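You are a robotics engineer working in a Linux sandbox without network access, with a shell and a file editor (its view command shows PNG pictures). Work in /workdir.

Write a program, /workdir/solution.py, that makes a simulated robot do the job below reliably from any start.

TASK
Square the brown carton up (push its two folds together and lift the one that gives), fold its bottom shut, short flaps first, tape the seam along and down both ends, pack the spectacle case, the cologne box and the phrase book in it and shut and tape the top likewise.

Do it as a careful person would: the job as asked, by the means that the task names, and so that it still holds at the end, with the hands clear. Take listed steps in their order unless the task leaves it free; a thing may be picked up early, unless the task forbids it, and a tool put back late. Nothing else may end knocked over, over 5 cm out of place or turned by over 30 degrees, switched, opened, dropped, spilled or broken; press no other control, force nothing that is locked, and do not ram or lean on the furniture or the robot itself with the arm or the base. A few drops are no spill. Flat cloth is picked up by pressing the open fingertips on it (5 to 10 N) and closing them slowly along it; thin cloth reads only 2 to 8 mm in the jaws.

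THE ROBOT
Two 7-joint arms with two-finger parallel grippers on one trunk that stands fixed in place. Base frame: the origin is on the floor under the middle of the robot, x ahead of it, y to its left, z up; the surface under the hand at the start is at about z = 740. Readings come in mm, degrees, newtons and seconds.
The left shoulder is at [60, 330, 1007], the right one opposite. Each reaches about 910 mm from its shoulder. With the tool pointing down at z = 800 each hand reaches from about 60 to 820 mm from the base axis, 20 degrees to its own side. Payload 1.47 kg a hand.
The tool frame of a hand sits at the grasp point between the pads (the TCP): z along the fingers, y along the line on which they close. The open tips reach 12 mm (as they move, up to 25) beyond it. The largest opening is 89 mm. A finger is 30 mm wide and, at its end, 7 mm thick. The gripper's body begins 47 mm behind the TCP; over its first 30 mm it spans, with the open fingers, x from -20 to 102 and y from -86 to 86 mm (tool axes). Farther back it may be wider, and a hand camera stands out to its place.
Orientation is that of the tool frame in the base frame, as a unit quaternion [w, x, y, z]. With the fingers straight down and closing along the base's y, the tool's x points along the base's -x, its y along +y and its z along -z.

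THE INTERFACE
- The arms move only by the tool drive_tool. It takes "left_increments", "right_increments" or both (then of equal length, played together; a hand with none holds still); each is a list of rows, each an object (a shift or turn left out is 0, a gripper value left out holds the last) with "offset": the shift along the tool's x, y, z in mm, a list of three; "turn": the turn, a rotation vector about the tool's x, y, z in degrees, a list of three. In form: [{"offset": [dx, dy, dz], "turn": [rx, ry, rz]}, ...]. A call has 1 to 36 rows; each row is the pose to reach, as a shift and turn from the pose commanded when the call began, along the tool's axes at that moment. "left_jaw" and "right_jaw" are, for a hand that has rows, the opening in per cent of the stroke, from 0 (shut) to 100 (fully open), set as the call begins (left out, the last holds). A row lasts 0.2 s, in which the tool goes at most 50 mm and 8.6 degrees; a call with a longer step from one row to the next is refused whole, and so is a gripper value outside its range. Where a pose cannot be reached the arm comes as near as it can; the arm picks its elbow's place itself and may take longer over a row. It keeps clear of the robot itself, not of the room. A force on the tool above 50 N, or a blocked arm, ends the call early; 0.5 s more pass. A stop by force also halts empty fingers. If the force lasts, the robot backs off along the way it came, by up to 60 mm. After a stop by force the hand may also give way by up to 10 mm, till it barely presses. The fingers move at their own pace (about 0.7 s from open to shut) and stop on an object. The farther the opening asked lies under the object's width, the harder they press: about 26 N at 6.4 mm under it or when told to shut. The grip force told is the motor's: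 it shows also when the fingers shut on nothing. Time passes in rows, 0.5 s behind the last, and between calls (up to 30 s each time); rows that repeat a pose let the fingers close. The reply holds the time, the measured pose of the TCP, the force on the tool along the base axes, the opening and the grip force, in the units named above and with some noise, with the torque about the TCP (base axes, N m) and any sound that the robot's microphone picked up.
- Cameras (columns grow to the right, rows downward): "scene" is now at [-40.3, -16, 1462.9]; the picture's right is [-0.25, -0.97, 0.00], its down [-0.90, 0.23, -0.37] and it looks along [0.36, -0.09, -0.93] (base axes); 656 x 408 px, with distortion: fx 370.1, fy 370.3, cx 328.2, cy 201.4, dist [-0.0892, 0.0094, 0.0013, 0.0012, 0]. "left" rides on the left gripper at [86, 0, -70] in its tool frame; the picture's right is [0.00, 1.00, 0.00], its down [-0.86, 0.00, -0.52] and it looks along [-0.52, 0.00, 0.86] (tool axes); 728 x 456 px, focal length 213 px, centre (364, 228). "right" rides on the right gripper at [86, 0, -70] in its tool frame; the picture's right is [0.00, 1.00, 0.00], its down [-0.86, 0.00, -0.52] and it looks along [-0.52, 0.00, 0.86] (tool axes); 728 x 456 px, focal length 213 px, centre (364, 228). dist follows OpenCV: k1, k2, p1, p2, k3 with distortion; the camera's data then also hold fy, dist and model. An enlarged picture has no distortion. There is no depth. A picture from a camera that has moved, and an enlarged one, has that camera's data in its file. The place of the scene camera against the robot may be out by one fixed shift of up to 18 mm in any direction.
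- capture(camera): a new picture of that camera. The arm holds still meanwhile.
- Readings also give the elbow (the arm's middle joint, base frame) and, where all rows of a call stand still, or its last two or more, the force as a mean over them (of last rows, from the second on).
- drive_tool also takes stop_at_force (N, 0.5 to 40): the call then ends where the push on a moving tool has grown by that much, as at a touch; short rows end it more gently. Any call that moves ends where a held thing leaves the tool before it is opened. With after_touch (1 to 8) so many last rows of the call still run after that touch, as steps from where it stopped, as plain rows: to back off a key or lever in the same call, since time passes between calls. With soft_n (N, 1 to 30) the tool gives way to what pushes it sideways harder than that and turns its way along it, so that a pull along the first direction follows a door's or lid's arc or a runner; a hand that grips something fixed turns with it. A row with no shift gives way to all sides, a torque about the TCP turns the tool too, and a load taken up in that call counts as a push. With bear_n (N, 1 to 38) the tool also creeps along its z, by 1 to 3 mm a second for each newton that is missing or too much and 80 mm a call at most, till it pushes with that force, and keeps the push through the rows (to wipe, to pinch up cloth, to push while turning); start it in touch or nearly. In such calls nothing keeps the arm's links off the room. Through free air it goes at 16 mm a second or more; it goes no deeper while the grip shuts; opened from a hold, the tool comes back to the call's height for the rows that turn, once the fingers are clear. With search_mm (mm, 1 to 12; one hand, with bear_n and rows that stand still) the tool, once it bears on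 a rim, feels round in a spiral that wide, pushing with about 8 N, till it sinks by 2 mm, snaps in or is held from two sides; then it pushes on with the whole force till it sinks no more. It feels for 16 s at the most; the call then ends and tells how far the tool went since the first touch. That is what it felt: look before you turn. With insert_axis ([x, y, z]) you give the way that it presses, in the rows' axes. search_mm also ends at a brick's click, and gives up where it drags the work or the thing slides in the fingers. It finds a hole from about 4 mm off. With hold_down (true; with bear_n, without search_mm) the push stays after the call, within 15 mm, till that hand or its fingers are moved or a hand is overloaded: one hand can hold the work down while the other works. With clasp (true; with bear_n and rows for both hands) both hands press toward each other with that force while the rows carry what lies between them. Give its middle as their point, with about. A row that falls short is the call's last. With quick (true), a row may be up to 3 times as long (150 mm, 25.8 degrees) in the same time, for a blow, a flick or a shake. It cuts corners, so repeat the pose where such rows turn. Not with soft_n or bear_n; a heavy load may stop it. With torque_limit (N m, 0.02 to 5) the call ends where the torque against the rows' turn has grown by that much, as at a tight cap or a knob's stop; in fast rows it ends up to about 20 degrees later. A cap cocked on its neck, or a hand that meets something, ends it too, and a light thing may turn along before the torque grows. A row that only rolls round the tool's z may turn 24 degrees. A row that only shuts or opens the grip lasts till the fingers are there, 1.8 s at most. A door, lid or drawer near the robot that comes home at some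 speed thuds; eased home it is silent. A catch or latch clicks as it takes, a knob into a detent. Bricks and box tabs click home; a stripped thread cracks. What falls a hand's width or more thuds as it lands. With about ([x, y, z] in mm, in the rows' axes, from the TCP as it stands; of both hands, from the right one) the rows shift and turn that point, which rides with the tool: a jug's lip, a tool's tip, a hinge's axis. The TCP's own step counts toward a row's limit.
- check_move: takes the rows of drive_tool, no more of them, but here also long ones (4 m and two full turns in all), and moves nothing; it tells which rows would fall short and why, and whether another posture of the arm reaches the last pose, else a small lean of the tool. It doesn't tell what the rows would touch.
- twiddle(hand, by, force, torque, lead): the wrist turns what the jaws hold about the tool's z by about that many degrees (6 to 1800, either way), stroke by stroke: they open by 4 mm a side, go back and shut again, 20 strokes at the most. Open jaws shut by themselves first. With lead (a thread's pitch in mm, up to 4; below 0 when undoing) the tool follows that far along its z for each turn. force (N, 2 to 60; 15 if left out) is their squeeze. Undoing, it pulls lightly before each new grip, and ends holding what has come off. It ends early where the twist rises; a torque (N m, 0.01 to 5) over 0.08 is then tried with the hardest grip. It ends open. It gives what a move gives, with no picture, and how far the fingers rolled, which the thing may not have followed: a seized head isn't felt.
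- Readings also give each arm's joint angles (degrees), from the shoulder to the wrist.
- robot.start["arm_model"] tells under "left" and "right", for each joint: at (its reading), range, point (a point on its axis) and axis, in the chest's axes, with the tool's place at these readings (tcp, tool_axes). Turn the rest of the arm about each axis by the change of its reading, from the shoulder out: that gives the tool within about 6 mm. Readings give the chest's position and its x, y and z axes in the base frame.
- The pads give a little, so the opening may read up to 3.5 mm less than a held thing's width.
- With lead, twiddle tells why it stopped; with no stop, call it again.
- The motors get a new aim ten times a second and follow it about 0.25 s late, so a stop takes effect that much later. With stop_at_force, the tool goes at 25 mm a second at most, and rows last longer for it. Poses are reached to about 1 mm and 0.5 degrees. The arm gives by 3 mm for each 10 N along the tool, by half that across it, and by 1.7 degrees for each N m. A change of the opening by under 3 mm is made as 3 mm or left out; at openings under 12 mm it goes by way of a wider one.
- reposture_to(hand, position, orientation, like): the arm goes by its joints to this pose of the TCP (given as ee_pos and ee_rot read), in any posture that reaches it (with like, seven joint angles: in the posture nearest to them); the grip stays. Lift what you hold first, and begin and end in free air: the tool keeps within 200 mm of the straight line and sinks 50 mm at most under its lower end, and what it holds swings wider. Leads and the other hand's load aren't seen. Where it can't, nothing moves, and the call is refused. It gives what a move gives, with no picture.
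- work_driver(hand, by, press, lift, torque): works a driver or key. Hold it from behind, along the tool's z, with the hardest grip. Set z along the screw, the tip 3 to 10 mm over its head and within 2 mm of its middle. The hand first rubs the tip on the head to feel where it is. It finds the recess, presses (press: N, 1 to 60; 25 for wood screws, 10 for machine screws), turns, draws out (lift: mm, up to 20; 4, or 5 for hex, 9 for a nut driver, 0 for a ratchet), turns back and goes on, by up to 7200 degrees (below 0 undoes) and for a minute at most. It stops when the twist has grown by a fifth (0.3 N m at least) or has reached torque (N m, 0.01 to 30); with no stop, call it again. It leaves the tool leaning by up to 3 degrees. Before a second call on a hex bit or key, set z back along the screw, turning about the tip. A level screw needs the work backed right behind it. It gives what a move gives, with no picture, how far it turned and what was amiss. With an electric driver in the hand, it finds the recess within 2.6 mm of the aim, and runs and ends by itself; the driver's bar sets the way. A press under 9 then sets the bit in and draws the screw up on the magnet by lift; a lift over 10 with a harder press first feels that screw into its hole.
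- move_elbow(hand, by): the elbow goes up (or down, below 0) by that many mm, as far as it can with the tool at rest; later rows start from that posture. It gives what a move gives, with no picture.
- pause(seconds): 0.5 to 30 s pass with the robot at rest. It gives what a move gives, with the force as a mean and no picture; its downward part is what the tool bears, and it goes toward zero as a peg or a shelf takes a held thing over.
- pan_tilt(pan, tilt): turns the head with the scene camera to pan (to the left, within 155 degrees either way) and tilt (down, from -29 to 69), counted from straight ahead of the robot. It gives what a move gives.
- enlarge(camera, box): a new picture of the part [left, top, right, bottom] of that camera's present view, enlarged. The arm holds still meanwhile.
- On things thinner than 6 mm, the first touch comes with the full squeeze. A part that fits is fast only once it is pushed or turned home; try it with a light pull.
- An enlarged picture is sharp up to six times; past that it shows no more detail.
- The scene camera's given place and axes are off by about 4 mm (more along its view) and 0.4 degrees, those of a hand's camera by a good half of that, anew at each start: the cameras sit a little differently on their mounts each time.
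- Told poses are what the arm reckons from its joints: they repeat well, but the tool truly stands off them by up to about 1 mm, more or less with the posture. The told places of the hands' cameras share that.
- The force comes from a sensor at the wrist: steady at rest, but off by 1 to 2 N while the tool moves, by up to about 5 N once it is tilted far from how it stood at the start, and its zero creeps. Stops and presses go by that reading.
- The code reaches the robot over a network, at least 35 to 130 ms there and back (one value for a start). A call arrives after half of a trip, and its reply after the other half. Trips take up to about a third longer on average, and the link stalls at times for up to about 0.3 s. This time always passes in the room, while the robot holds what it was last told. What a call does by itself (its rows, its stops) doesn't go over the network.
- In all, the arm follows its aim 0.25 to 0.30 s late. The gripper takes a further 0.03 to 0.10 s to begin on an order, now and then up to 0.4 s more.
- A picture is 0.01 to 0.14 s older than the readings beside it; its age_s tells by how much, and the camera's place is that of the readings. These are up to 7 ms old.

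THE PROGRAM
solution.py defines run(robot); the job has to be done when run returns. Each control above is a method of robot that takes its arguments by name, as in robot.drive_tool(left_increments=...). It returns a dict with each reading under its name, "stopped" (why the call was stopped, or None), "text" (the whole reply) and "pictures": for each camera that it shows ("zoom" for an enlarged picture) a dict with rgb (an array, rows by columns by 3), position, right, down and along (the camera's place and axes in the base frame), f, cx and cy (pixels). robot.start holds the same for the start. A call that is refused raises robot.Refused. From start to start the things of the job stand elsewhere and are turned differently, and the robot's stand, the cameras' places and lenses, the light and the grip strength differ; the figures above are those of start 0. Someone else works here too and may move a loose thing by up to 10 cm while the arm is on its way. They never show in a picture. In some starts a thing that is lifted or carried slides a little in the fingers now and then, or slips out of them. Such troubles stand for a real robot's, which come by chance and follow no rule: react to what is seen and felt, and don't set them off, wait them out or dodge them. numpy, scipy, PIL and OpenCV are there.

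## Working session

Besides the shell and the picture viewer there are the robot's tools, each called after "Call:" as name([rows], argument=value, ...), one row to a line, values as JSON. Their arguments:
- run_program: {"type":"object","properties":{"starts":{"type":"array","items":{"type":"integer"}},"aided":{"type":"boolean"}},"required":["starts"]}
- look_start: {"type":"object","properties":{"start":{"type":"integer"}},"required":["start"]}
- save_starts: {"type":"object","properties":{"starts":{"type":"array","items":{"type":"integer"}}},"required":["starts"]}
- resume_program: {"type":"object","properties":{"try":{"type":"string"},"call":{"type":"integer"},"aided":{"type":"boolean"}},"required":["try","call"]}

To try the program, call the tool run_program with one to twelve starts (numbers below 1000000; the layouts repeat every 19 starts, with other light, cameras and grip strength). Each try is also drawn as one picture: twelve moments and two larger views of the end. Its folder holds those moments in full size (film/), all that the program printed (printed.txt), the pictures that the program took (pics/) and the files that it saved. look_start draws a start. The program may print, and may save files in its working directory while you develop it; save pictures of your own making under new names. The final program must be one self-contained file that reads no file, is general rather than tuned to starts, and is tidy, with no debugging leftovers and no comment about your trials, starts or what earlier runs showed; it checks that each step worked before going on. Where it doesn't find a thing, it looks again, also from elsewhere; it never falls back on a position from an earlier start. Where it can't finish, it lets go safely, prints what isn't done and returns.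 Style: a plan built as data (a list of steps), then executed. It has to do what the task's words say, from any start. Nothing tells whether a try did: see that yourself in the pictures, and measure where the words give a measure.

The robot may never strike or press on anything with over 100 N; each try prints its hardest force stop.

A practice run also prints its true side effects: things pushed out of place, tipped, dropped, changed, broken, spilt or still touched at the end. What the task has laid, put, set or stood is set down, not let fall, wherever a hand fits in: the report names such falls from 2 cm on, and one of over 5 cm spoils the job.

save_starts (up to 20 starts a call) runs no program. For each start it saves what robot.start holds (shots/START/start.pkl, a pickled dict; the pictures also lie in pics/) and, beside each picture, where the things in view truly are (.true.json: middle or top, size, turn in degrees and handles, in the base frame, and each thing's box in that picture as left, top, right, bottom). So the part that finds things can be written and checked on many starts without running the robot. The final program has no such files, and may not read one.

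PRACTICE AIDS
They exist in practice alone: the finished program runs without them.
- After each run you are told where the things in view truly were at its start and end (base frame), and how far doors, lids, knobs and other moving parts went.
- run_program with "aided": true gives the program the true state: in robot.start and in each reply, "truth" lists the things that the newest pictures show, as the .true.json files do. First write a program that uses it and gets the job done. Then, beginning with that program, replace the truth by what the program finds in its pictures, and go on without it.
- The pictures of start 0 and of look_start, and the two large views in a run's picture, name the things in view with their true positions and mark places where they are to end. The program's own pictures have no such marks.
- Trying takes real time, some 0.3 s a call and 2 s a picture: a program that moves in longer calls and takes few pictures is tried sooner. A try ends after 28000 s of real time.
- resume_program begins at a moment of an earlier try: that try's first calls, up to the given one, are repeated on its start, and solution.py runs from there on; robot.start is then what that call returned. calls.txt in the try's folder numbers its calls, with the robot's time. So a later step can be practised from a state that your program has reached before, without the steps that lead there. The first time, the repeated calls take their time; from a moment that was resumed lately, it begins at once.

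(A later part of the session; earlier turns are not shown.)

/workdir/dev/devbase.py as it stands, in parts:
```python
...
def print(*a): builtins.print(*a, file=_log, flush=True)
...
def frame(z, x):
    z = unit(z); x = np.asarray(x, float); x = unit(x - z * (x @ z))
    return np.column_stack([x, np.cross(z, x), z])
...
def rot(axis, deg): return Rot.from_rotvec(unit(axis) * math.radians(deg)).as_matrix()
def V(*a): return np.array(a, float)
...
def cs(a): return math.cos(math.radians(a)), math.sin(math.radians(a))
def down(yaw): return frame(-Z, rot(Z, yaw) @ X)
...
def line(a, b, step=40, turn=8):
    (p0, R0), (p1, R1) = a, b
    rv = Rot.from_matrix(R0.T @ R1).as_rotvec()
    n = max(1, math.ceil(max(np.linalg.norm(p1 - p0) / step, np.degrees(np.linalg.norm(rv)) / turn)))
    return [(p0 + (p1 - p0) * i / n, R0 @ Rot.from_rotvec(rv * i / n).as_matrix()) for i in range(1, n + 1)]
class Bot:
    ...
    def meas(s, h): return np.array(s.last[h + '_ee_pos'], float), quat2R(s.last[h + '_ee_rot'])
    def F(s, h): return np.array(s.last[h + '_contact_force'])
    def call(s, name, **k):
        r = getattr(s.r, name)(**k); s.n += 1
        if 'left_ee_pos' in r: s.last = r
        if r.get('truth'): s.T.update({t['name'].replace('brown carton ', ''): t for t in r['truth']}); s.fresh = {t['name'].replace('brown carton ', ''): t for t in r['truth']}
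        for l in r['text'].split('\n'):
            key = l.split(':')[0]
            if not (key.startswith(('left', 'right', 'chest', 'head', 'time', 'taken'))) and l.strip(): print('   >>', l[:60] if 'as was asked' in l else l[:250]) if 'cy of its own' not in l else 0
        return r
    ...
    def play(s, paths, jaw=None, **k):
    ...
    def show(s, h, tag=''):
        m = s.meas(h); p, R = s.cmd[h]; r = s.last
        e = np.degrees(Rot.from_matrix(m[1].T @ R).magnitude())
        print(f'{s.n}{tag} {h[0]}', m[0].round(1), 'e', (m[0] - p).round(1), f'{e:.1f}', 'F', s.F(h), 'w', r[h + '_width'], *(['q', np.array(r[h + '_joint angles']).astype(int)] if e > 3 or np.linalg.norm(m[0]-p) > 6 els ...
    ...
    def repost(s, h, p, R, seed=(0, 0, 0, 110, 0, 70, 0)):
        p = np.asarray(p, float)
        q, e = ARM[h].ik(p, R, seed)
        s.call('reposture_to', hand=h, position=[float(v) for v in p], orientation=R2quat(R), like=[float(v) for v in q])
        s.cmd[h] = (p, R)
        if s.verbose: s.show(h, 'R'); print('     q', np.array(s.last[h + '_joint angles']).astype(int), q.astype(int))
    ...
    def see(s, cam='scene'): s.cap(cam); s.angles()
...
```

View /tmp/s.png

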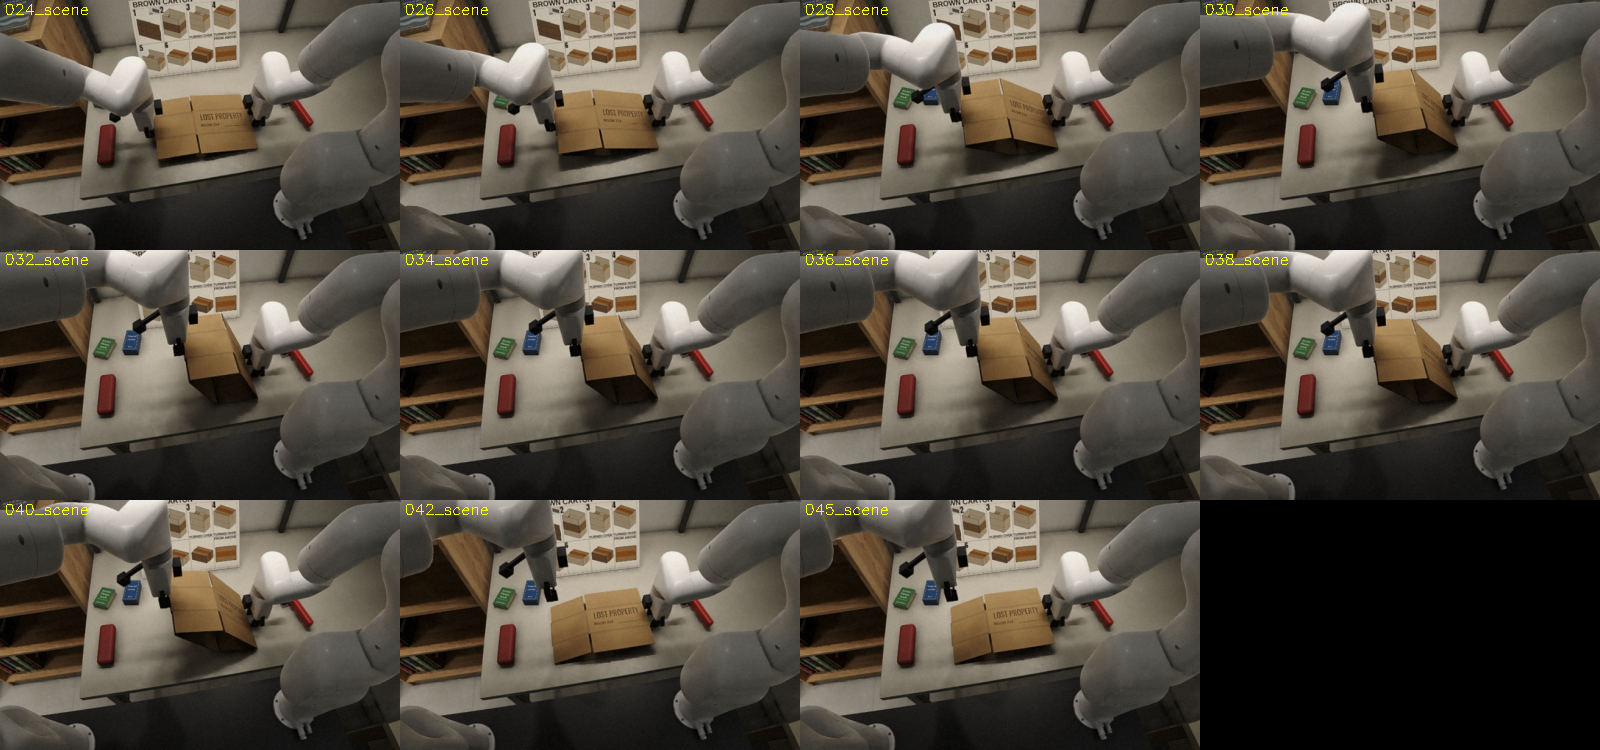

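```bash
cd /workdir; cat > dev/e3.py <<'EOF'
def run(robot):
    b = Bot(robot)
    O = V(0, 0, 0)
    b.play({h: [b.cmd[h]] * 6 for h in b.cmd}, clasp=True, bear_n=6)
    for h in b.cmd: b.cmd[h] = (b.meas(h)[0] - b.F(h) * .35, down(90 if h == 'left' else -90))
    yc = -144.
    def pose(phi, psi):
        th = phi + psi
        out = 3 * cs(th / 2)[0] + 2 * cs(th / 2)[1]
        L = V(390, yc + 210 * cs(phi)[0] + out, 744 + 210 * cs(phi)[1]); Rr = V(390, yc - 140 * cs(psi)[0] - out, 744 + 140 * cs(psi)[1])
        res = {}
        for h, P, a, sg in (('left', L, psi, 1), ('right', Rr, phi, -1)):
            lean = max(0, a - 60)
            R = rot(X, -sg * lean) @ down(90 * sg)
            dep = min(12, P[2] - 743)
            res[h] = (P + R[:, 0] * 13 - R[:, 2] * (23 - dep), R)
        return res
    cur = [V(9., 1.)]
    def to(phi, psi, n=10):
        ps = [pose(*(cur[0] + (V(phi, psi) - cur[0]) * (i + 1) / n)) for i in range(n)]
        b.play({h: [p[h] for p in ps] for h in b.cmd}); cur[0] = V(phi, psi); print('to', phi + psi); b.see()
    to(25, 8); to(45, 45); to(55, 55); to(50, 50, 4); to(45, 45, 4); to(40, 40, 4); to(65, 65); to(60, 60, 4); to(55, 55, 4); to(50, 50, 4); to(75, 75); to(65, 65, 5); to(55, 55, 5); to(50, 50, 4); to(45, 45, 4); to(40, 40, 4)
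    b.play({'left': line(b.cmd['left'], (b.cmd['left'][0] + V(0, 100, 60), down(90)), 10), 'right': line(b.cmd['right'], (b.cmd['right'][0] + V(0, -100, 100), down(-90)), 10)}); b.see()
    b.call('pause', seconds=20); b.see()
EOF
cat dev/devbase.py dev/e3.py > solution.py
```

```text
(no output)
```

Call:
resume_program(try="009_start1", call=16, aided=true)

```text
start 1: the program ran to its end; ended at 91 s after 37 calls; force stops 1, the hardest at 59 N; side effects: none; picture: runs/011_start1/film.png
truly, at the start (base frame, mm): brown carton middle [390.0, -40.0, 742.0], turned -90.0 degrees; spectacle case middle [370.0, 235.0, 757.0], turned -2.0 degrees; brown carton inside top [348.0, -40.0, 813.0], turned -90.0 degrees; cologne box middle [584.0, 142.0, 758.0], turned -100.0 degrees; phrase book middle [579.0, 252.0, 753.0], turned -113.0 degrees; brown carton back top flap middle [474.0, -180.0, 751.0], turned to 0.0 degrees (shut 90.0, open 0.0); brown carton back wall middle [390.0, -180.0, 751.0], turned to 178.0 degrees (shut 90.0, open 0.0); brown carton front top flap middle [474.0, -40.0, 742.0], turned to 0.0 degrees (shut 90.0, open 0.0); brown carton back bottom flap middle [306.0, -180.0, 751.0], turned to 0.0 degrees (shut 90.0, open 0.0); brown carton left top flap middle [470.0, -5.0, 748.0], turned to 0.0 degrees (shut 90.0, open 0.0); brown carton left wall middle [390.0, -5.0, 748.0], turned to 2.0 degrees (shut 90.0, open 0.0); brown carton front bottom flap middle [306.0, -40.0, 742.0], turned to 0.0 degrees (shut 90.0, open 0.0); brown carton left bottom flap middle [310.0, -5.0, 748.0], turned to 0.0 degrees (shut 90.0, open 0.0); carton leaflet middle [759.0, -110.0, 873.0], turned -90.0 degrees; red tape gun middle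 [464.0, -446.0, 769.0], turned 10.0 degrees; grey paperback book middle [730.0, 470.0, 1055.0], turned -84.0 degrees
truly, at the end (base frame, mm): brown carton middle [389.0, -40.0, 742.0], turned -90.0 degrees; spectacle case middle [370.0, 235.0, 757.0], turned -2.0 degrees; cologne box middle [584.0, 142.0, 758.0], turned -100.0 degrees; phrase book middle [579.0, 252.0, 753.0], turned -113.0 degrees; brown carton left wall middle [388.0, 48.0, 812.0], turned to 74.3 degrees (shut 90.0, open 0.0); brown carton left top flap middle [468.0, 49.0, 812.0], turned to 0.0 degrees (shut 90.0, open 0.0); brown carton left bottom flap middle [308.0, 48.0, 812.0], turned to 0.0 degrees (shut 90.0, open 0.0); red tape gun middle [464.0, -446.0, 769.0], turned 10.0 degrees; brown carton back wall middle [389.0, -77.0, 880.0], turned to 105.7 degrees (shut 90.0, open 0.0); brown carton back top flap middle [472.0, -77.0, 880.0], turned to 0.1 degrees (shut 90.0, open 0.0); brown carton back bottom flap middle [305.0, -77.0, 880.0], turned to 0.1 degrees (shut 90.0, open 0.0); brown carton right wall middle [389.0, -165.0, 811.0], turned to 74.3 degrees (shut 90.0, open 0.0); brown carton right top flap middle [469.0, -165.0, 811.0], turned to 0.5 degrees (shut 90.0, open 0.0); brown carton right bottom flap middle [309.0, -165.0, 810.0], turned to 0.1 degrees (shut 90.0, open 0.0); brown carton front top flap middle [472.0, -39.0, 742.0], turned to 0.1 degrees (shut 90.0, open 0.0); brown carton front bottom flap middle [305.0, -40.0, 742.0], turned to 0.0 degrees (shut 90.0, open 0.0)
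truly, parts that move: brown carton back top flap turns from 90 (shut) to 0 (open) degrees: 0 at the start, 0 to 0.1 on the way, 0.1 at the end; brown carton back wall turns from 90 (shut) to 0 (open) degrees: 178 at the start, 45 to 178 on the way, 105.7 at the end; brown carton front top flap turns from 90 (shut) to 0 (open) degrees: 0 at the start, 0 to 0.1 on the way, 0.1 at the end; brown carton back bottom flap turns from 90 (shut) to 0 (open) degrees: 0 at the start, 0 to 0.1 on the way, 0.1 at the end; brown carton left top flap turns from 90 (shut) to 0 (open) degrees: 0 at the start, 0 to 0 on the way, 0 at the end; brown carton left wall turns from 90 (shut) to 0 (open) degrees: 2 at the start, 2 to 135 on the way, 74.3 at the end; brown carton front bottom flap turns from 90 (shut) to 0 (open) degrees: 0 at the start, 0 to 0 on the way, 0 at the end; brown carton left bottom flap turns from 90 (shut) to 0 (open) degrees: 0 at the start, 0 to 0 on the way, 0 at the end
```

```bash
cd /workdir; dev/r 6 300 | sed 's/| B.*| T//; s/w 44..//'
```

```text
20:40:15
runs/011_start1
1 l [389.9  79.5 798.8] e [ 0.  -0.6  3. ] 1.1 F [-0.1  6.  -0.4] 
1 r [ 390.  -297.7  763.8] e [ 1.2 -1.1 -0.4] 0.5 F [-0.5 -5.7 -0.4] 
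2 l [390.1  64.6 844. ] e [0.1 1.8 0.3] 0.6 F [-0.1  6.8  0.4] 
2 r [ 389.1 -301.8  773.5] e [-0.9 -2.7 -1. ] 0.2 F [ 0.  -6.8 -2.2] 
to 33
   wall 26 26  0 0 0 0 ([389.0, -48.0, 782.0], -90.0, 22)
4 l [390.8  22.8 908.1] e [0.8 1.8 4.6] 0.3 F [-2.4 10.1  7.5] 
4 r [ 389.7 -263.1  856.1] e [-0.3 -3.6  2.1] 0.2 F [-2.8 -9.1  5.9] w 45.2
to 90
   wall 88 88  0 0 0 0 ([390.0, -69.0, 813.0], -90.0, 43)
6 l [391.2  -6.8 933.3] e [1.2 0.4 6.3] 0.0 F [-2.4  8.5  9.5]  q [ 38   2   7 119   0  57 135]
6 r [ 390.2 -242.2  872. ] e [ 0.2 -1.5  2.3] 0.4 F [-0.5 -4.6  3.4] w 45.2
to 110
   wall 110 110  0 0 0 0 ([390.0, -84.0, 826.0], -90.0, 54)
8 l [391.2   8.2 920.5] e [1.2 0.8 4.6] 0.1 F [0.  6.6 6.4] 
8 r [ 389.3 -251.5  863.3] e [-0.7 -1.   1.1] 0.4 F [ 0.5 -2.5  1.6] w 45.2
to 100
   wall 100 100  0 0 0 0 ([390.0, -77.0, 820.0], -90.0, 48)
10 l [391.2  21.3 907. ] e [1.2 0.3 3.5] 0.2 F [-1.2  6.4  5.4] 
10 r [ 389.5 -260.5  854.8] e [-0.5 -1.   0.8] 0.4 F [ 0.1 -3.4  2.2] 
to 90
   wall 90 90  0 0 0 0 ([390.0, -71.0, 813.0], -90.0, 43)
12 l [390.8  34.2 892.5] e [0.8 0.7 2.5] 0.3 F [-0.2  5.   3.1] 
12 r [ 389.9 -268.7  846.5] e [-0.1 -0.9  1.5] 0.3 F [ 0.7 -3.7  2.4] 
to 80
   wall 80 80  0 0 0 0 ([390.0, -64.0, 806.0], -90.0, 38)
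14 l [390.9 -39.1 950.6] e [ 0.9 -0.8  6.5] 0.1 F [-1.9  5.4  8.6]  q [ 38   3   8 116   3  56 135]
14 r [ 389.5 -220.7  880.5] e [-0.5 -0.5 -0.2] 0.5 F [ 0.2 -1.7 -0.6] 
to 130
   wall 132 132  0 0 0 0 ([390.0, -103.0, 835.0], -91.0, 64)
16 l [390.7 -23.4 941.6] e [ 0.7 -0.6  4.7] 0.4 F [-0.8  4.7  6.5] 
16 r [ 389.8 -231.2  876.6] e [-0.2 -1.   0.4] 0.5 F [-0.1 -1.3  0.6] 
to 120
   wall 122 122  0 0 0 0 ([390.0, -94.0, 830.0], -91.0, 58)
18 l [390.5  -7.9 930.6] e [ 0.5 -0.7  3.6] 0.3 F [-1.1  3.8  4.5] 
18 r [ 389.5 -241.1  870.1] e [-0.5 -0.4  0.4] 0.5 F [-0.4 -1.5  1.3] 
to 110
   wall 112 112  0 0 0 0 ([390.0, -87.0, 825.0], -90.0, 53)
20 l [390.3   6.6 918. ] e [ 0.3 -0.8  2.1] 0.2 F [-0.1  2.2  1.6] 
20 r [ 389.4 -251.4  862.3] e [-0.6 -0.9  0.1] 0.4 F [ 0.  -0.8 -0.3] 
to 100
   wall 102 102  0 0 0 0 ([390.0, -80.0, 819.0], -90.0, 47)
   >> stops so far: 1, the hardest at 59 N
   >> stopped in row 10 (right hand): the force on the tool passed its limit at 59 N (the readings are from after the stop); the commanded pose is now the measured one
22 l [396.2 -52.1 963.7] e [0. 0. 0.] 0.0 F [-1.3  3.4  2.2] w 43.5
22 r [ 387.  -220.9  872.4] e [0. 0. 0.] 0.0 F [ 1.3 -3.6 -2.3] 
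to 150
   wall 135 135  0 0 0 0 ([390.0, -103.0, 844.0], -99.0, 73)
   >> stops so far: 1, the hardest at 59 N
24 l [390.  -38.5 949.9] e [ 0.  -0.2  5.8] 0.4 F [-3.7  5.8  9.6] 
24 r [ 390.5 -219.7  882.2] e [0.5 0.5 1.5] 0.4 F [-0.1 -0.9 -0.5] 
to 130
   wall 133 133  0 0 0 0 ([389.0, -103.0, 835.0], -90.0, 63)
   >> stops so far: 1, the hardest at 59 N
26 l [390.3  -6.7 928.9] e [0.3 0.5 1.9] 0.3 F [-0.3  4.8  5.2] w 43.9
26 r [ 390.2 -240.6  870.5] e [0.2 0.1 0.8] 0.2 F [ 0.2 -1.3  0.4] 
to 110
   wall 112 112  0 0 0 0 ([389.0, -87.0, 824.0], -90.0, 52)
   >> stops so far: 1, the hardest at 59 N
28 l [390.    7.6 916. ] e [0.  0.2 0.1] 0.2 F [-0.2  3.   2.8] w 43.5
28 r [ 390. -250.  863.] e [0.  0.5 0.8] 0.2 F [ 0.  -1.1  0.7] 
to 100
   wall 102 102  0 0 0 0 ([389.0, -81.0, 817.0], -90.0, 47)
   >> stops so far: 1, the hardest at 59 N
30 l [389.8  21.  903.3] e [-0.2 -0.  -0.2] 0.5 F [-0.3  0.6  0.5] w 43.5
30 r [ 389.8 -259.   854.6] e [-0.2  0.5  0.6] 0.2 F [ 0.3 -0.6 -0.2] 
to 90
   wall 92 92  0 0 0 0 ([389.0, -74.0, 811.0], -90.0, 42)
   >> stops so far: 1, the hardest at 59 N
32 l [389.3  33.5 890.2] e [-0.7  0.   0.2] 0.4 F [-0.2  0.4 -0.2] w 43.5
32 r [ 389.6 -267.4  845.7] e [-0.4  0.4  0.7] 0.3 F [-0.3 -0.6 -0.3] 
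to 80
   wall 82 82  0 0 0 0 ([389.0, -67.0, 804.0], -90.0, 36)
   >> stops so far: 1, the hardest at 59 N
34 l [389.  133.2 950. ] e [-1.  -0.3  0. ] 0.5 F [-0.4 -0.6 -0.2] w 43.5
34 r [ 389.7 -368.1  946. ] e [-0.3 -0.3  1. ] 0.3 F [-0.1 -0.1 -0.1] 
   wall 74 74  0 0 0 0 ([389.0, -40.0, 742.0], -90.0, 0)
   >> stops so far: 1, the hardest at 59 N
   wall 74 74  0 0 0 0 ([389.0, -40.0, 742.0], -90.0, 0)
```

View /tmp/s.png

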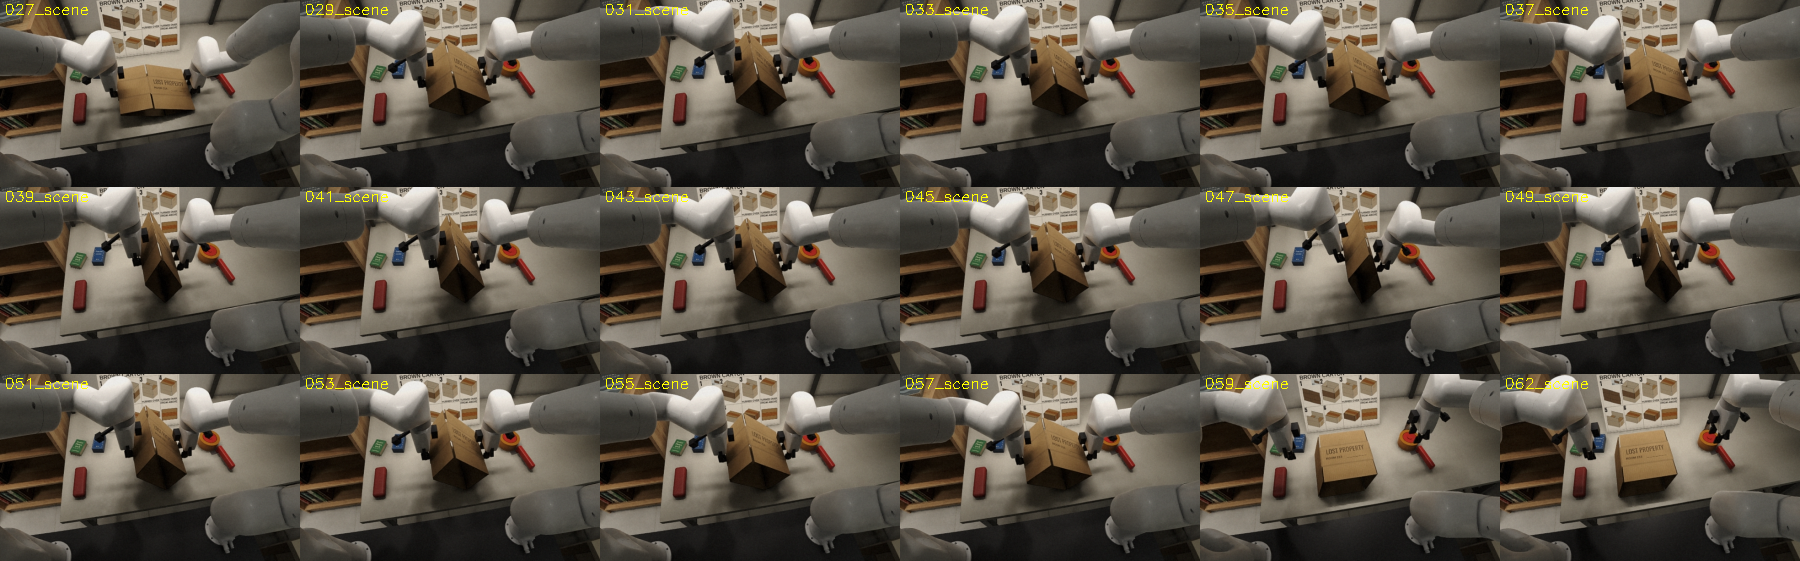

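```bash
cd /workdir
cp dev/e3.py dev/sq_exp.py
sed -i "s/if not (key.startswith(('left', 'right', 'chest', 'head', 'time', 'taken')))/if not (key.startswith(('left', 'right', 'chest', 'head', 'time', 'taken', 'stops so far')))/" dev/devbase.py
cat > dev/e4.py <<'EOF'
def run(robot):
    b = Bot(robot)
    def grips(c, tilt, th, back=0):
        Rc = rot(Y, tilt) @ np.column_stack([Y, Z, X]); e1, e2, e3 = Rc.T
        d = -cs(th)[0] * e1 + cs(th)[1] * e2
        R = frame(cs(35)[0] * e3 - cs(35)[1] * d, d)
        return {h: (c + sg * 106 * e1 - 98 * e3 - back * R[:, 2], R) for h, sg in (('left', 1), ('right', -1))}
    c0 = V(389, -58.5, 811)
    g = grips(c0, 0, 74, 70)
    b.play({h: line(b.cmd[h], (b.cmd[h][0] + V(-60, 0, 60), b.cmd[h][1])) for h in b.cmd})
    b.repost('left', g['left'][0] + 60 * Z, g['left'][1], seed=(60, 0, 0, 150, -60, 80, 0)); b.repost('right', g['right'][0] + 60 * Z, g['right'][1], seed=(60, 0, 0, 150, -60, 80, 0))
    b.play({h: line(b.cmd[h], g[h]) for h in g}, {'left': 60, 'right': 60})
    g = grips(c0, 0, 74)
    b.play({h: line(b.cmd[h], g[h], 20) for h in g}); b.see()
    b.play({h: [g[h]] * 4 for h in g}, {'left': 0, 'right': 0}); b.see()
    c1 = V(430, -80, 740 + 118 + 3)
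    ps = [grips(c0 + (c1 - c0) * t + Z * 55 * math.sin(math.pi * t) ** .8, 90 * t, 74 + 16 * t) for t in np.linspace(0, 1, 25)[1:] * 0.99999]
    b.play({h: [p[h] for p in ps[:12]] for h in g}); b.see()
    b.play({h: [p[h] for p in ps[12:]] for h in g}); b.see()
    ps = [grips(c1, 90, th) for th in np.linspace(90, 132, 9)]
    b.play({h: [p[h] for p in ps] for h in g}); b.see()
    b.call('pause', seconds=20); b.show('left'); b.show('right')
    b.play({h: [p[h] for p in ps[::-1]] + [grips(c1 - 3 * Z, 90, 90)[h]] for h in g}); b.see()
    b.play({h: [b.cmd[h]] * 3 for h in g}, {'left': 60, 'right': 60}); b.see()
    b.play({h: line(b.cmd[h], (b.cmd[h][0] + V(0, 30 if h == 'left' else -30, 80), down(0))) for h in g}); b.see()
EOF
cat dev/devbase.py dev/e4.py > solution.py
```

```text
(no output)
```

Call:
resume_program(try="011_start1", call=52, aided=true)

```text
start 1: the program crashed; ended at 94 s after 3 calls; force stops 1, the hardest at 59 N; side effects: none; picture: runs/012_start1/film.png
truly, at the start (base frame, mm): brown carton middle [390.0, -40.0, 742.0], turned -90.0 degrees; spectacle case middle [370.0, 235.0, 757.0], turned -2.0 degrees; brown carton inside top [348.0, -40.0, 813.0], turned -90.0 degrees; cologne box middle [584.0, 142.0, 758.0], turned -100.0 degrees; phrase book middle [579.0, 252.0, 753.0], turned -113.0 degrees; brown carton back top flap middle [474.0, -180.0, 751.0], turned to 0.0 degrees (shut 90.0, open 0.0); brown carton back wall middle [390.0, -180.0, 751.0], turned to 178.0 degrees (shut 90.0, open 0.0); brown carton front top flap middle [474.0, -40.0, 742.0], turned to 0.0 degrees (shut 90.0, open 0.0); brown carton back bottom flap middle [306.0, -180.0, 751.0], turned to 0.0 degrees (shut 90.0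, open 0.0); brown carton left top flap middle [470.0, -5.0, 748.0], turned to 0.0 degrees (shut 90.0, open 0.0); brown carton left wall middle [390.0, -5.0, 748.0], turned to 2.0 degrees (shut 90.0, open 0.0); brown carton front bottom flap middle [306.0, -40.0, 742.0], turned to 0.0 degrees (shut 90.0, open 0.0); brown carton left bottom flap middle [310.0, -5.0, 748.0], turned to 0.0 degrees (shut 90.0, open 0.0); carton leaflet middle [759.0, -110.0, 873.0], turned -90.0 degrees; red tape gun middle [464.0, -446.0, 769.0], turned 10.0 degrees; grey paperback book middle [730.0, 470.0, 1055.0], turned -84.0 degrees
truly, at the end (base frame, mm): brown carton middle [389.0, -40.0, 742.0], turned -90.0 degrees; spectacle case middle [370.0, 235.0, 757.0], turned -2.0 degrees; cologne box middle [584.0, 142.0, 758.0], turned -100.0 degrees; phrase book middle [579.0, 252.0, 753.0], turned -113.0 degrees; brown carton left bottom flap middle [308.0, 48.0, 812.0], turned to 0.0 degrees (shut 90.0, open 0.0); brown carton back bottom flap middle [305.0, -77.0, 880.0], turned to 0.1 degrees (shut 90.0, open 0.0); brown carton left wall middle [388.0, 48.0, 812.0], turned to 74.3 degrees (shut 90.0, open 0.0); brown carton back wall middle [389.0, -77.0, 880.0], turned to 105.7 degrees (shut 90.0, open 0.0); brown carton front bottom flap middle [305.0, -40.0, 742.0], turned to 0.0 degrees (shut 90.0, open 0.0); brown carton right bottom flap middle [309.0, -165.0, 810.0], turned to 0.1 degrees (shut 90.0, open 0.0); brown carton left top flap middle [468.0, 49.0, 812.0], turned to 0.0 degrees (shut 90.0, open 0.0); brown carton back top flap middle [472.0, -77.0, 880.0], turned to 0.1 degrees (shut 90.0, open 0.0); brown carton right wall middle [389.0, -165.0, 811.0],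 turned to 74.3 degrees (shut 90.0, open 0.0); red tape gun middle [464.0, -446.0, 769.0], turned 10.0 degrees; brown carton front top flap middle [472.0, -39.0, 742.0], turned to 0.1 degrees (shut 90.0, open 0.0); brown carton right top flap middle [469.0, -165.0, 811.0], turned to 0.5 degrees (shut 90.0, open 0.0)
truly, parts that move: brown carton back top flap turns from 90 (shut) to 0 (open) degrees: 0 at the start, 0 to 0.1 on the way, 0.1 at the end; brown carton back wall turns from 90 (shut) to 0 (open) degrees: 178 at the start, 45 to 178 on the way, 105.7 at the end; brown carton front top flap turns from 90 (shut) to 0 (open) degrees: 0 at the start, 0 to 0.1 on the way, 0.1 at the end; brown carton back bottom flap turns from 90 (shut) to 0 (open) degrees: 0 at the start, 0 to 0.1 on the way, 0.1 at the end; brown carton left top flap turns from 90 (shut) to 0 (open) degrees: 0 at the start, 0 to 0 on the way, 0 at the end; brown carton left wall turns from 90 (shut) to 0 (open) degrees: 2 at the start, 2 to 135 on the way, 74.3 at the end; brown carton front bottom flap turns from 90 (shut) to 0 (open) degrees: 0 at the start, 0 to 0 on the way, 0 at the end; brown carton left bottom flap turns from 90 (shut) to 0 (open) degrees: 0 at the start, 0 to 0 on the way, 0 at the end
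Traceback (most recent call last):
  File "solution.py", line 142, in run
    b.repost('left', g['left'][0] + 60 * Z, g['left'][1], seed=(60, 0, 0, 150, -60, 80, 0)); b.repost('right', g['right'][0] + 60 * Z, g['right'][1], seed=(60, 0, 0, 150, -60, 80, 0))
                                                                                             ~~~~~~~~^^^^^^^^^^^^^^^^^^^^^^^^^^^^^^^^^^^^^^^^^^^^^^^^^^^^^^^^^^^^^^^^^^^^^^^^^^^^^^^^^^
  File "solution.py", line 113, in repost
    s.call('reposture_to', hand=h, position=[float(v) for v in p], orientation=R2quat(R), like=[float(v) for v in q])
    ~~~~~~^^^^^^^^^^^^^^^^^^^^^^^^^^^^^^^^^^^^^^^^^^^^^^^^^^^^^^^^^^^^^^^^^^^^^^^^^^^^^^^^^^^^^^^^^^^^^^^^^^^^^^^^^^^
  File "solution.py", line 77, in call
    r = getattr(s.r, name)(**k); s.n += 1
Refused: it found no way there; nothing moved
```

```bash
cd /workdir; tail -3 runs/011*/calls.txt; dev/r 4 400
```

```text
51 70.0 s capture
52 90.5 s pause
53 90.6 s capture
20:44:11
runs/012_start1
1 l [ 328.4  133.7 1010.6] e [-0.9  0.5  0.8] 0.2 F [-0.5 -0.4 -0.1] w 43.5
1 r [ 329.3 -367.  1005.5] e [-0.4  0.9 -0.2] 0.1 F [ 0.4  0.5 -0.4] w 44.9
2R l [233.3  36.2 909.3] e [-0.4 -0.2 -0.3] 0.3 F [1.9 1.7 1.3] w 43.5
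     q [ 65 -11  25 151 -55  68 116] [ 67 -11  23 150 -55  68 117]Traceback (most recent call last):
  File "/workdir/dev/pic.py", line 47, in <module>
    sheet(ps,'/tmp/s.png',cols,w)
    ~~~~~^^^^^^^^^^^^^^^^^^^^^^^^
  File "/workdir/dev/pic.py", line 32, in sheet
    Image.fromarray(np.vstack([np.hstack(ims[i:i+cols]) for i in range(0,len(ims),cols)])).save(out)
                    ~~~~~~~~~^^^^^^^^^^^^^^^^^^^^^^^^^^^^^^^^^^^^^^^^^^^^^^^^^^^^^^^^^^^^
    return _nx.concatenate(arrs, 0, dtype=dtype, casting=casting)
           ~~~~~~~~~~~~~~~^^^^^^^^^^^^^^^^^^^^^^^^^^^^^^^^^^^^^^^
ValueError: need at least one array to concatenate
```

View /tmp/s.png

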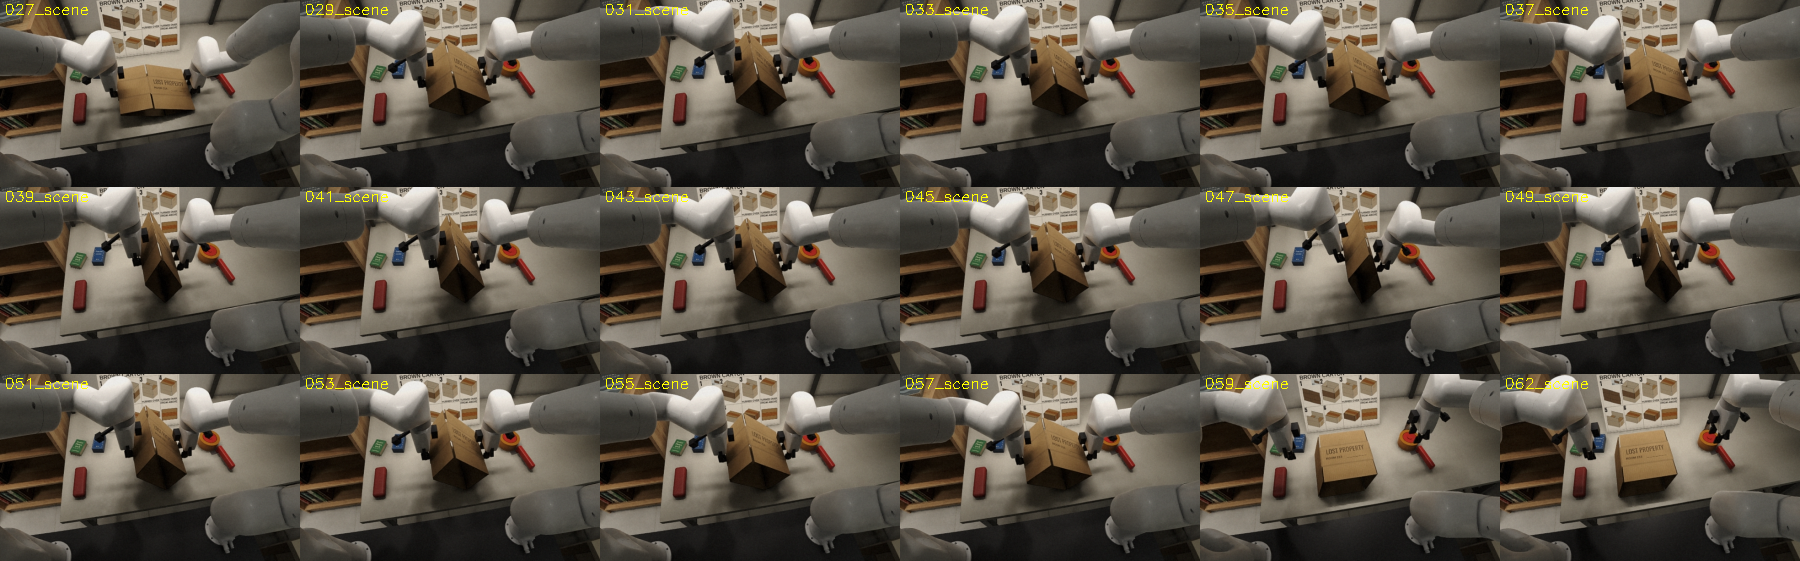

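```bash
cd /workdir; sed -i 's#^\[ \$\# -gt 0 \] && python3#rm -f /tmp/s.png; [ $\# -gt 0 ] \&\& python3 2>/dev/null#' dev/r; python3 - <<'EOF'
s=open('dev/e4.py').read()
s=s.replace("cs(35)[0] * e3 - cs(35)[1] * d","cs(52)[0] * e3 - cs(52)[1] * d").replace("- 98 * e3 - back * R[:, 2]","- 104 * e3 - 20 * d - back * e3")
s=s.replace("g = grips(c0, 0, 74, 70)","g = grips(c0, 0, 74, 40)").replace("+ 60 * Z","+ 0 * Z")
s=s.replace("""    b.repost('left', g['left'][0] + 0 * Z, g['left'][1], seed=(60, 0, 0, 150, -60, 80, 0)); b.repost('right', g['right'][0] + 0 * Z, g['right'][1], seed=(60, 0, 0, 150, -60, 80, 0))
""","""    b.play({h: line(b.cmd[h], (g[h][0] + V(0, 0, 150), g[h][1])) for h in g})
""")
open('dev/e4.py','w').write(s)
EOF
cat dev/devbase.py dev/e4.py > solution.py; cat dev/r
```

```text
#!/bin/bash
# r [cols w sel...] : log + sheet of newest run
cd /workdir; d=$(ls -d runs/* | tail -1); n=$(basename $d | cut -d_ -f1); date +%T; echo $d
f=$(find $d -name log.txt | head -1); cat $f | cut -c1-220
rm -f /tmp/s.png; [ $# -gt 0 ] && python3 2>/dev/null dev/pic.py $((10#$n)) "$@" >/dev/null
true
```

Call:
resume_program(try="011_start1", call=52, aided=true)

```text
start 1: the program ran to its end; ended at 137 s after 20 calls; force stops 0; side effects: none; picture: runs/013_start1/film.png
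truly, at the start (base frame, mm): brown carton middle [390.0, -40.0, 742.0], turned -90.0 degrees; spectacle case middle [370.0, 235.0, 757.0], turned -2.0 degrees; brown carton inside top [348.0, -40.0, 813.0], turned -90.0 degrees; cologne box middle [584.0, 142.0, 758.0], turned -100.0 degrees; phrase book middle [579.0, 252.0, 753.0], turned -113.0 degrees; brown carton back top flap middle [474.0, -180.0, 751.0], turned to 0.0 degrees (shut 90.0, open 0.0); brown carton back wall middle [390.0, -180.0, 751.0], turned to 178.0 degrees (shut 90.0, open 0.0); brown carton front top flap middle [474.0, -40.0, 742.0], turned to 0.0 degrees (shut 90.0, open 0.0); brown carton back bottom flap middle [306.0, -180.0, 751.0], turned to 0.0 degrees (shut 90.0, open 0.0); brown carton left top flap middle [470.0, -5.0, 748.0], turned to 0.0 degrees (shut 90.0, open 0.0); brown carton left wall middle [390.0, -5.0, 748.0], turned to 2.0 degrees (shut 90.0, open 0.0); brown carton front bottom flap middle [306.0, -40.0, 742.0], turned to 0.0 degrees (shut 90.0, open 0.0); brown carton left bottom flap middle [310.0, -5.0, 748.0], turned to 0.0 degrees (shut 90.0, open 0.0); carton leaflet middle [759.0, -110.0, 873.0], turned -90.0 degrees; red tape gun middle [464.0, -446.0, 769.0], turned 10.0 degrees; grey paperback book middle [730.0, 470.0, 1055.0], turned -84.0 degrees
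truly, at the end (base frame, mm): brown carton middle [403.0, -43.0, 742.0], turned -94.0 degrees; spectacle case middle [370.0, 235.0, 757.0], turned -2.0 degrees; cologne box middle [584.0, 142.0, 758.0], turned -100.0 degrees; phrase book middle [579.0, 252.0, 753.0], turned -113.0 degrees; brown carton back wall middle [400.0, -86.0, 879.0], turned to 108.0 degrees (shut 90.0, open 0.0); brown carton back bottom flap middle [316.0, -80.0, 878.0], turned to 0.6 degrees (shut 90.0, open 0.0); brown carton back top flap middle [484.0, -92.0, 879.0], turned to 0.1 degrees (shut 90.0, open 0.0); brown carton left wall middle [409.0, 42.0, 811.0], turned to 72.0 degrees (shut 90.0, open 0.0); brown carton left bottom flap middle [329.0, 48.0, 811.0], turned to 0.0 degrees (shut 90.0, open 0.0); brown carton left top flap middle [489.0, 37.0, 811.0], turned to 0.0 degrees (shut 90.0, open 0.0); brown carton right wall middle [394.0, -171.0, 810.0], turned to 72.0 degrees (shut 90.0, open 0.0); brown carton right top flap middle [474.0, -176.0, 810.0], turned to 0.5 degrees (shut 90.0, open 0.0); brown carton right bottom flap middle [314.0, -165.0, 810.0], turned to 0.1 degrees (shut 90.0, open 0.0); brown carton front bottom flap middle [320.0, -37.0, 742.0], turned to 0.0 degrees (shut 90.0, open 0.0)
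truly, parts that move: brown carton back top flap turns from 90 (shut) to 0 (open) degrees: 0 at the start, 0 to 0.1 on the way, 0.1 at the end; brown carton back wall turns from 90 (shut) to 0 (open) degrees: 178 at the start, 105.7 to 178 on the way, 108 at the end; brown carton front top flap turns from 90 (shut) to 0 (open) degrees: 0 at the start, 0 to 0 on the way, 0 at the end; brown carton back bottom flap turns from 90 (shut) to 0 (open) degrees: 0 at the start, 0 to 0.6 on the way, 0.6 at the end; brown carton left top flap turns from 90 (shut) to 0 (open) degrees: 0 at the start, 0 to 0 on the way, 0 at the end; brown carton left wall turns from 90 (shut) to 0 (open) degrees: 2 at the start, 2 to 74.3 on the way, 72 at the end; brown carton front bottom flap turns from 90 (shut) to 0 (open) degrees: 0 at the start, 0 to 0 on the way, 0 at the end; brown carton left bottom flap turns from 90 (shut) to 0 (open) degrees: 0 at the start, 0 to 0 on the way, 0 at the end
```

```bash
cd /workdir; dev/r 4 400
```

```text
20:46:08
runs/013_start1
1 l [ 328.4  133.1 1010.3] e [-0.9 -0.1  0.5] 0.2 F [-0.6 -0.6 -0.2] w 43.5
1 r [ 329.4 -367.2 1005.3] e [-0.3  0.7 -0.4] 0.2 F [0.1 0.5 0.1] w 44.9
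2 l [244.4  53.3 941.7] e [-0.6  0.3 -0.1] 0.3 F [1.6 0.9 0.4] w 43.5
2 r [ 245.2 -158.4  940.4] e [ 0.2  0.6 -1.4] 0.2 F [-0.1 -0.2 -0.8] w 44.9
3 l [243.6  53.  904.8] e [ -1.4  -0.  113. ] 0.2 F [1.1 0.8 0.8] w 53.7 q [ 49 -20  29 151 -37  57  95]
3 r [ 245.2 -157.6  935.2] e [  0.2   1.4 143.4] 0.2 F [-0.3 -0.1 -0.3] w 52.7 q [ 128 -115  -35  181  -81  121  111]
4 l [284.4  52.8 904.5] e [ -0.6  -0.2 112.7] 0.3 F [1.8 0.7 0.2] w 53.7 q [ 45 -17  26 150 -42  53  93]
4 r [ 284.8 -158.8  934.9] e [ -0.2   0.2 143.1] 0.3 F [ 0.  -0.2 -0.3] w 52.7 q [ 114 -114  -46  179  -90  112  101]
   wall 72 72 | B lrfb 0 0 0 0 | T 0 0 ? 0 ([403.0, -43.0, 742.0], -94.0, 0)
6 l [284.3  53.2 904.6] e [ -0.7   0.2 112.8] 0.3 F [1.9 0.7 0.4] w 0.0 q [ 45 -17  26 150 -42  53  93]
6 r [ 285.2 -158.8  935.2] e [  0.2   0.2 143.4] 0.4 F [ 0.  -0.3 -0.6] w 0.0 q [ 114 -115  -46  179  -90  111  100]
   wall 72 72 | B lrfb 0 0 0 0 | T 0 0 ? 0 ([403.0, -43.0, 742.0], -94.0, 0)
8 l [ 321.    39.6 1063.7] e [ -1.    0.1 113.2] 0.2 F [-1.2 -0.6  0. ] w 0.0 q [ 46  -9   0 109   0  88  42]
8 r [ 322.2 -170.4 1094.7] e [  0.2   2.1 144.2] 0.4 F [ 0.4  0.  -0.7] w 0.0 q [131 -80 -41 118 -44 119  95]
   wall 72 72 | B lrfb 0 0 0 0 | T 0 0 ? 0 ([403.0, -43.0, 742.0], -94.0, 0)
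10 l [ 409.8   26.  1078.1] e [ -0.2  -0.  113.1] 0.3 F [-4.  -0.7  1.3] w 0.0 q [ 29  39  -4  50  31 135  37]
10 r [ 409.4 -184.4 1109.2] e [ -0.6   1.6 144.2] 0.5 F [0.4 0.6 0.1] w 0.0 q [153 -75 -66  66 -23 142  86]
   wall 72 72 | B lrfb 0 0 0 0 | T 0 0 ? 0 ([403.0, -43.0, 742.0], -94.0, 0)
12 l [ 414.7   13.  1078.1] e [ -0.4   0.4 113.1] 0.4 F [-2.9 -0.3  1.5] w 0.0 q [ 33  13 -15  93  47 103  57]
12 r [ 414.8 -197.7 1108.9] e [ -0.3   1.7 143.9] 0.3 F [0.6 0.5 0.1] w 0.0 q [170 -66 -73  55 -42 165  42]
   wall 72 72 | B lrfb 0 0 0 0 | T 0 0 ? 0 ([403.0, -43.0, 742.0], -94.0, 0)
14 l [ 414.9   13.1 1078.5] e [ -0.2   0.5 113.5] 0.3 F [-3.  -0.3  1.5] w 0.0 q [ 33  13 -15  93  47 103  57]
14 r [ 414.8 -197.8 1109. ] e [ -0.3   1.6 144. ] 0.3 F [0.4 0.5 0.1] w 0.0 q [170 -66 -72  55 -42 165  42]
15 l [ 409.1   26.1 1074.5] e [ -0.9   0.1 112.5] 0.3 F [-4.3 -0.5  1.3] w 0.0 q [ 30  39  -7  51  32 135  36]
15 r [ 409.7 -184.3 1106. ] e [ -0.3   1.7 144. ] 0.4 F [0.7 0.8 0.3] w 0.0 q [148 -60 -84  68 -14 136  70]
   wall 72 72 | B lrfb 0 0 0 0 | T 0 0 ? 0 ([403.0, -43.0, 742.0], -94.0, 0)
17 l [ 409.1   26.1 1074.7] e [ -0.9   0.1 112.7] 0.2 F [-4.3 -0.5  1.2] w 53.0 q [ 30  39  -7  51  32 135  36]
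17 r [ 409.8 -184.3 1106. ] e [ -0.2   1.7 144. ] 0.2 F [0.5 0.8 0.3] w 53.7 q [148 -60 -84  68 -14 136  70]
   wall 72 72 | B lrfb 0 0 0 0 | T 0 0 ? 0 ([403.0, -43.0, 742.0], -94.0, 0)
19 l [ 409.7   56.3 1154.7] e [ -0.3   0.3 112.7] 0.4 F [-0.8 -0.9 -0.5] w 53.0 q [45 -4 -7 90  0 93 38]
19 r [ 410.1 -214.7 1185.6] e [  0.1   1.3 143.6] 0.4 F [ 0.3 -0.4 -0.3] w 53.7 q [120 -52 -48  93 -42 120  61]
   wall 72 72 | B lrfb 0 0 0 0 | T 0 0 ? 0 ([403.0, -43.0, 742.0], -94.0, 0)
```

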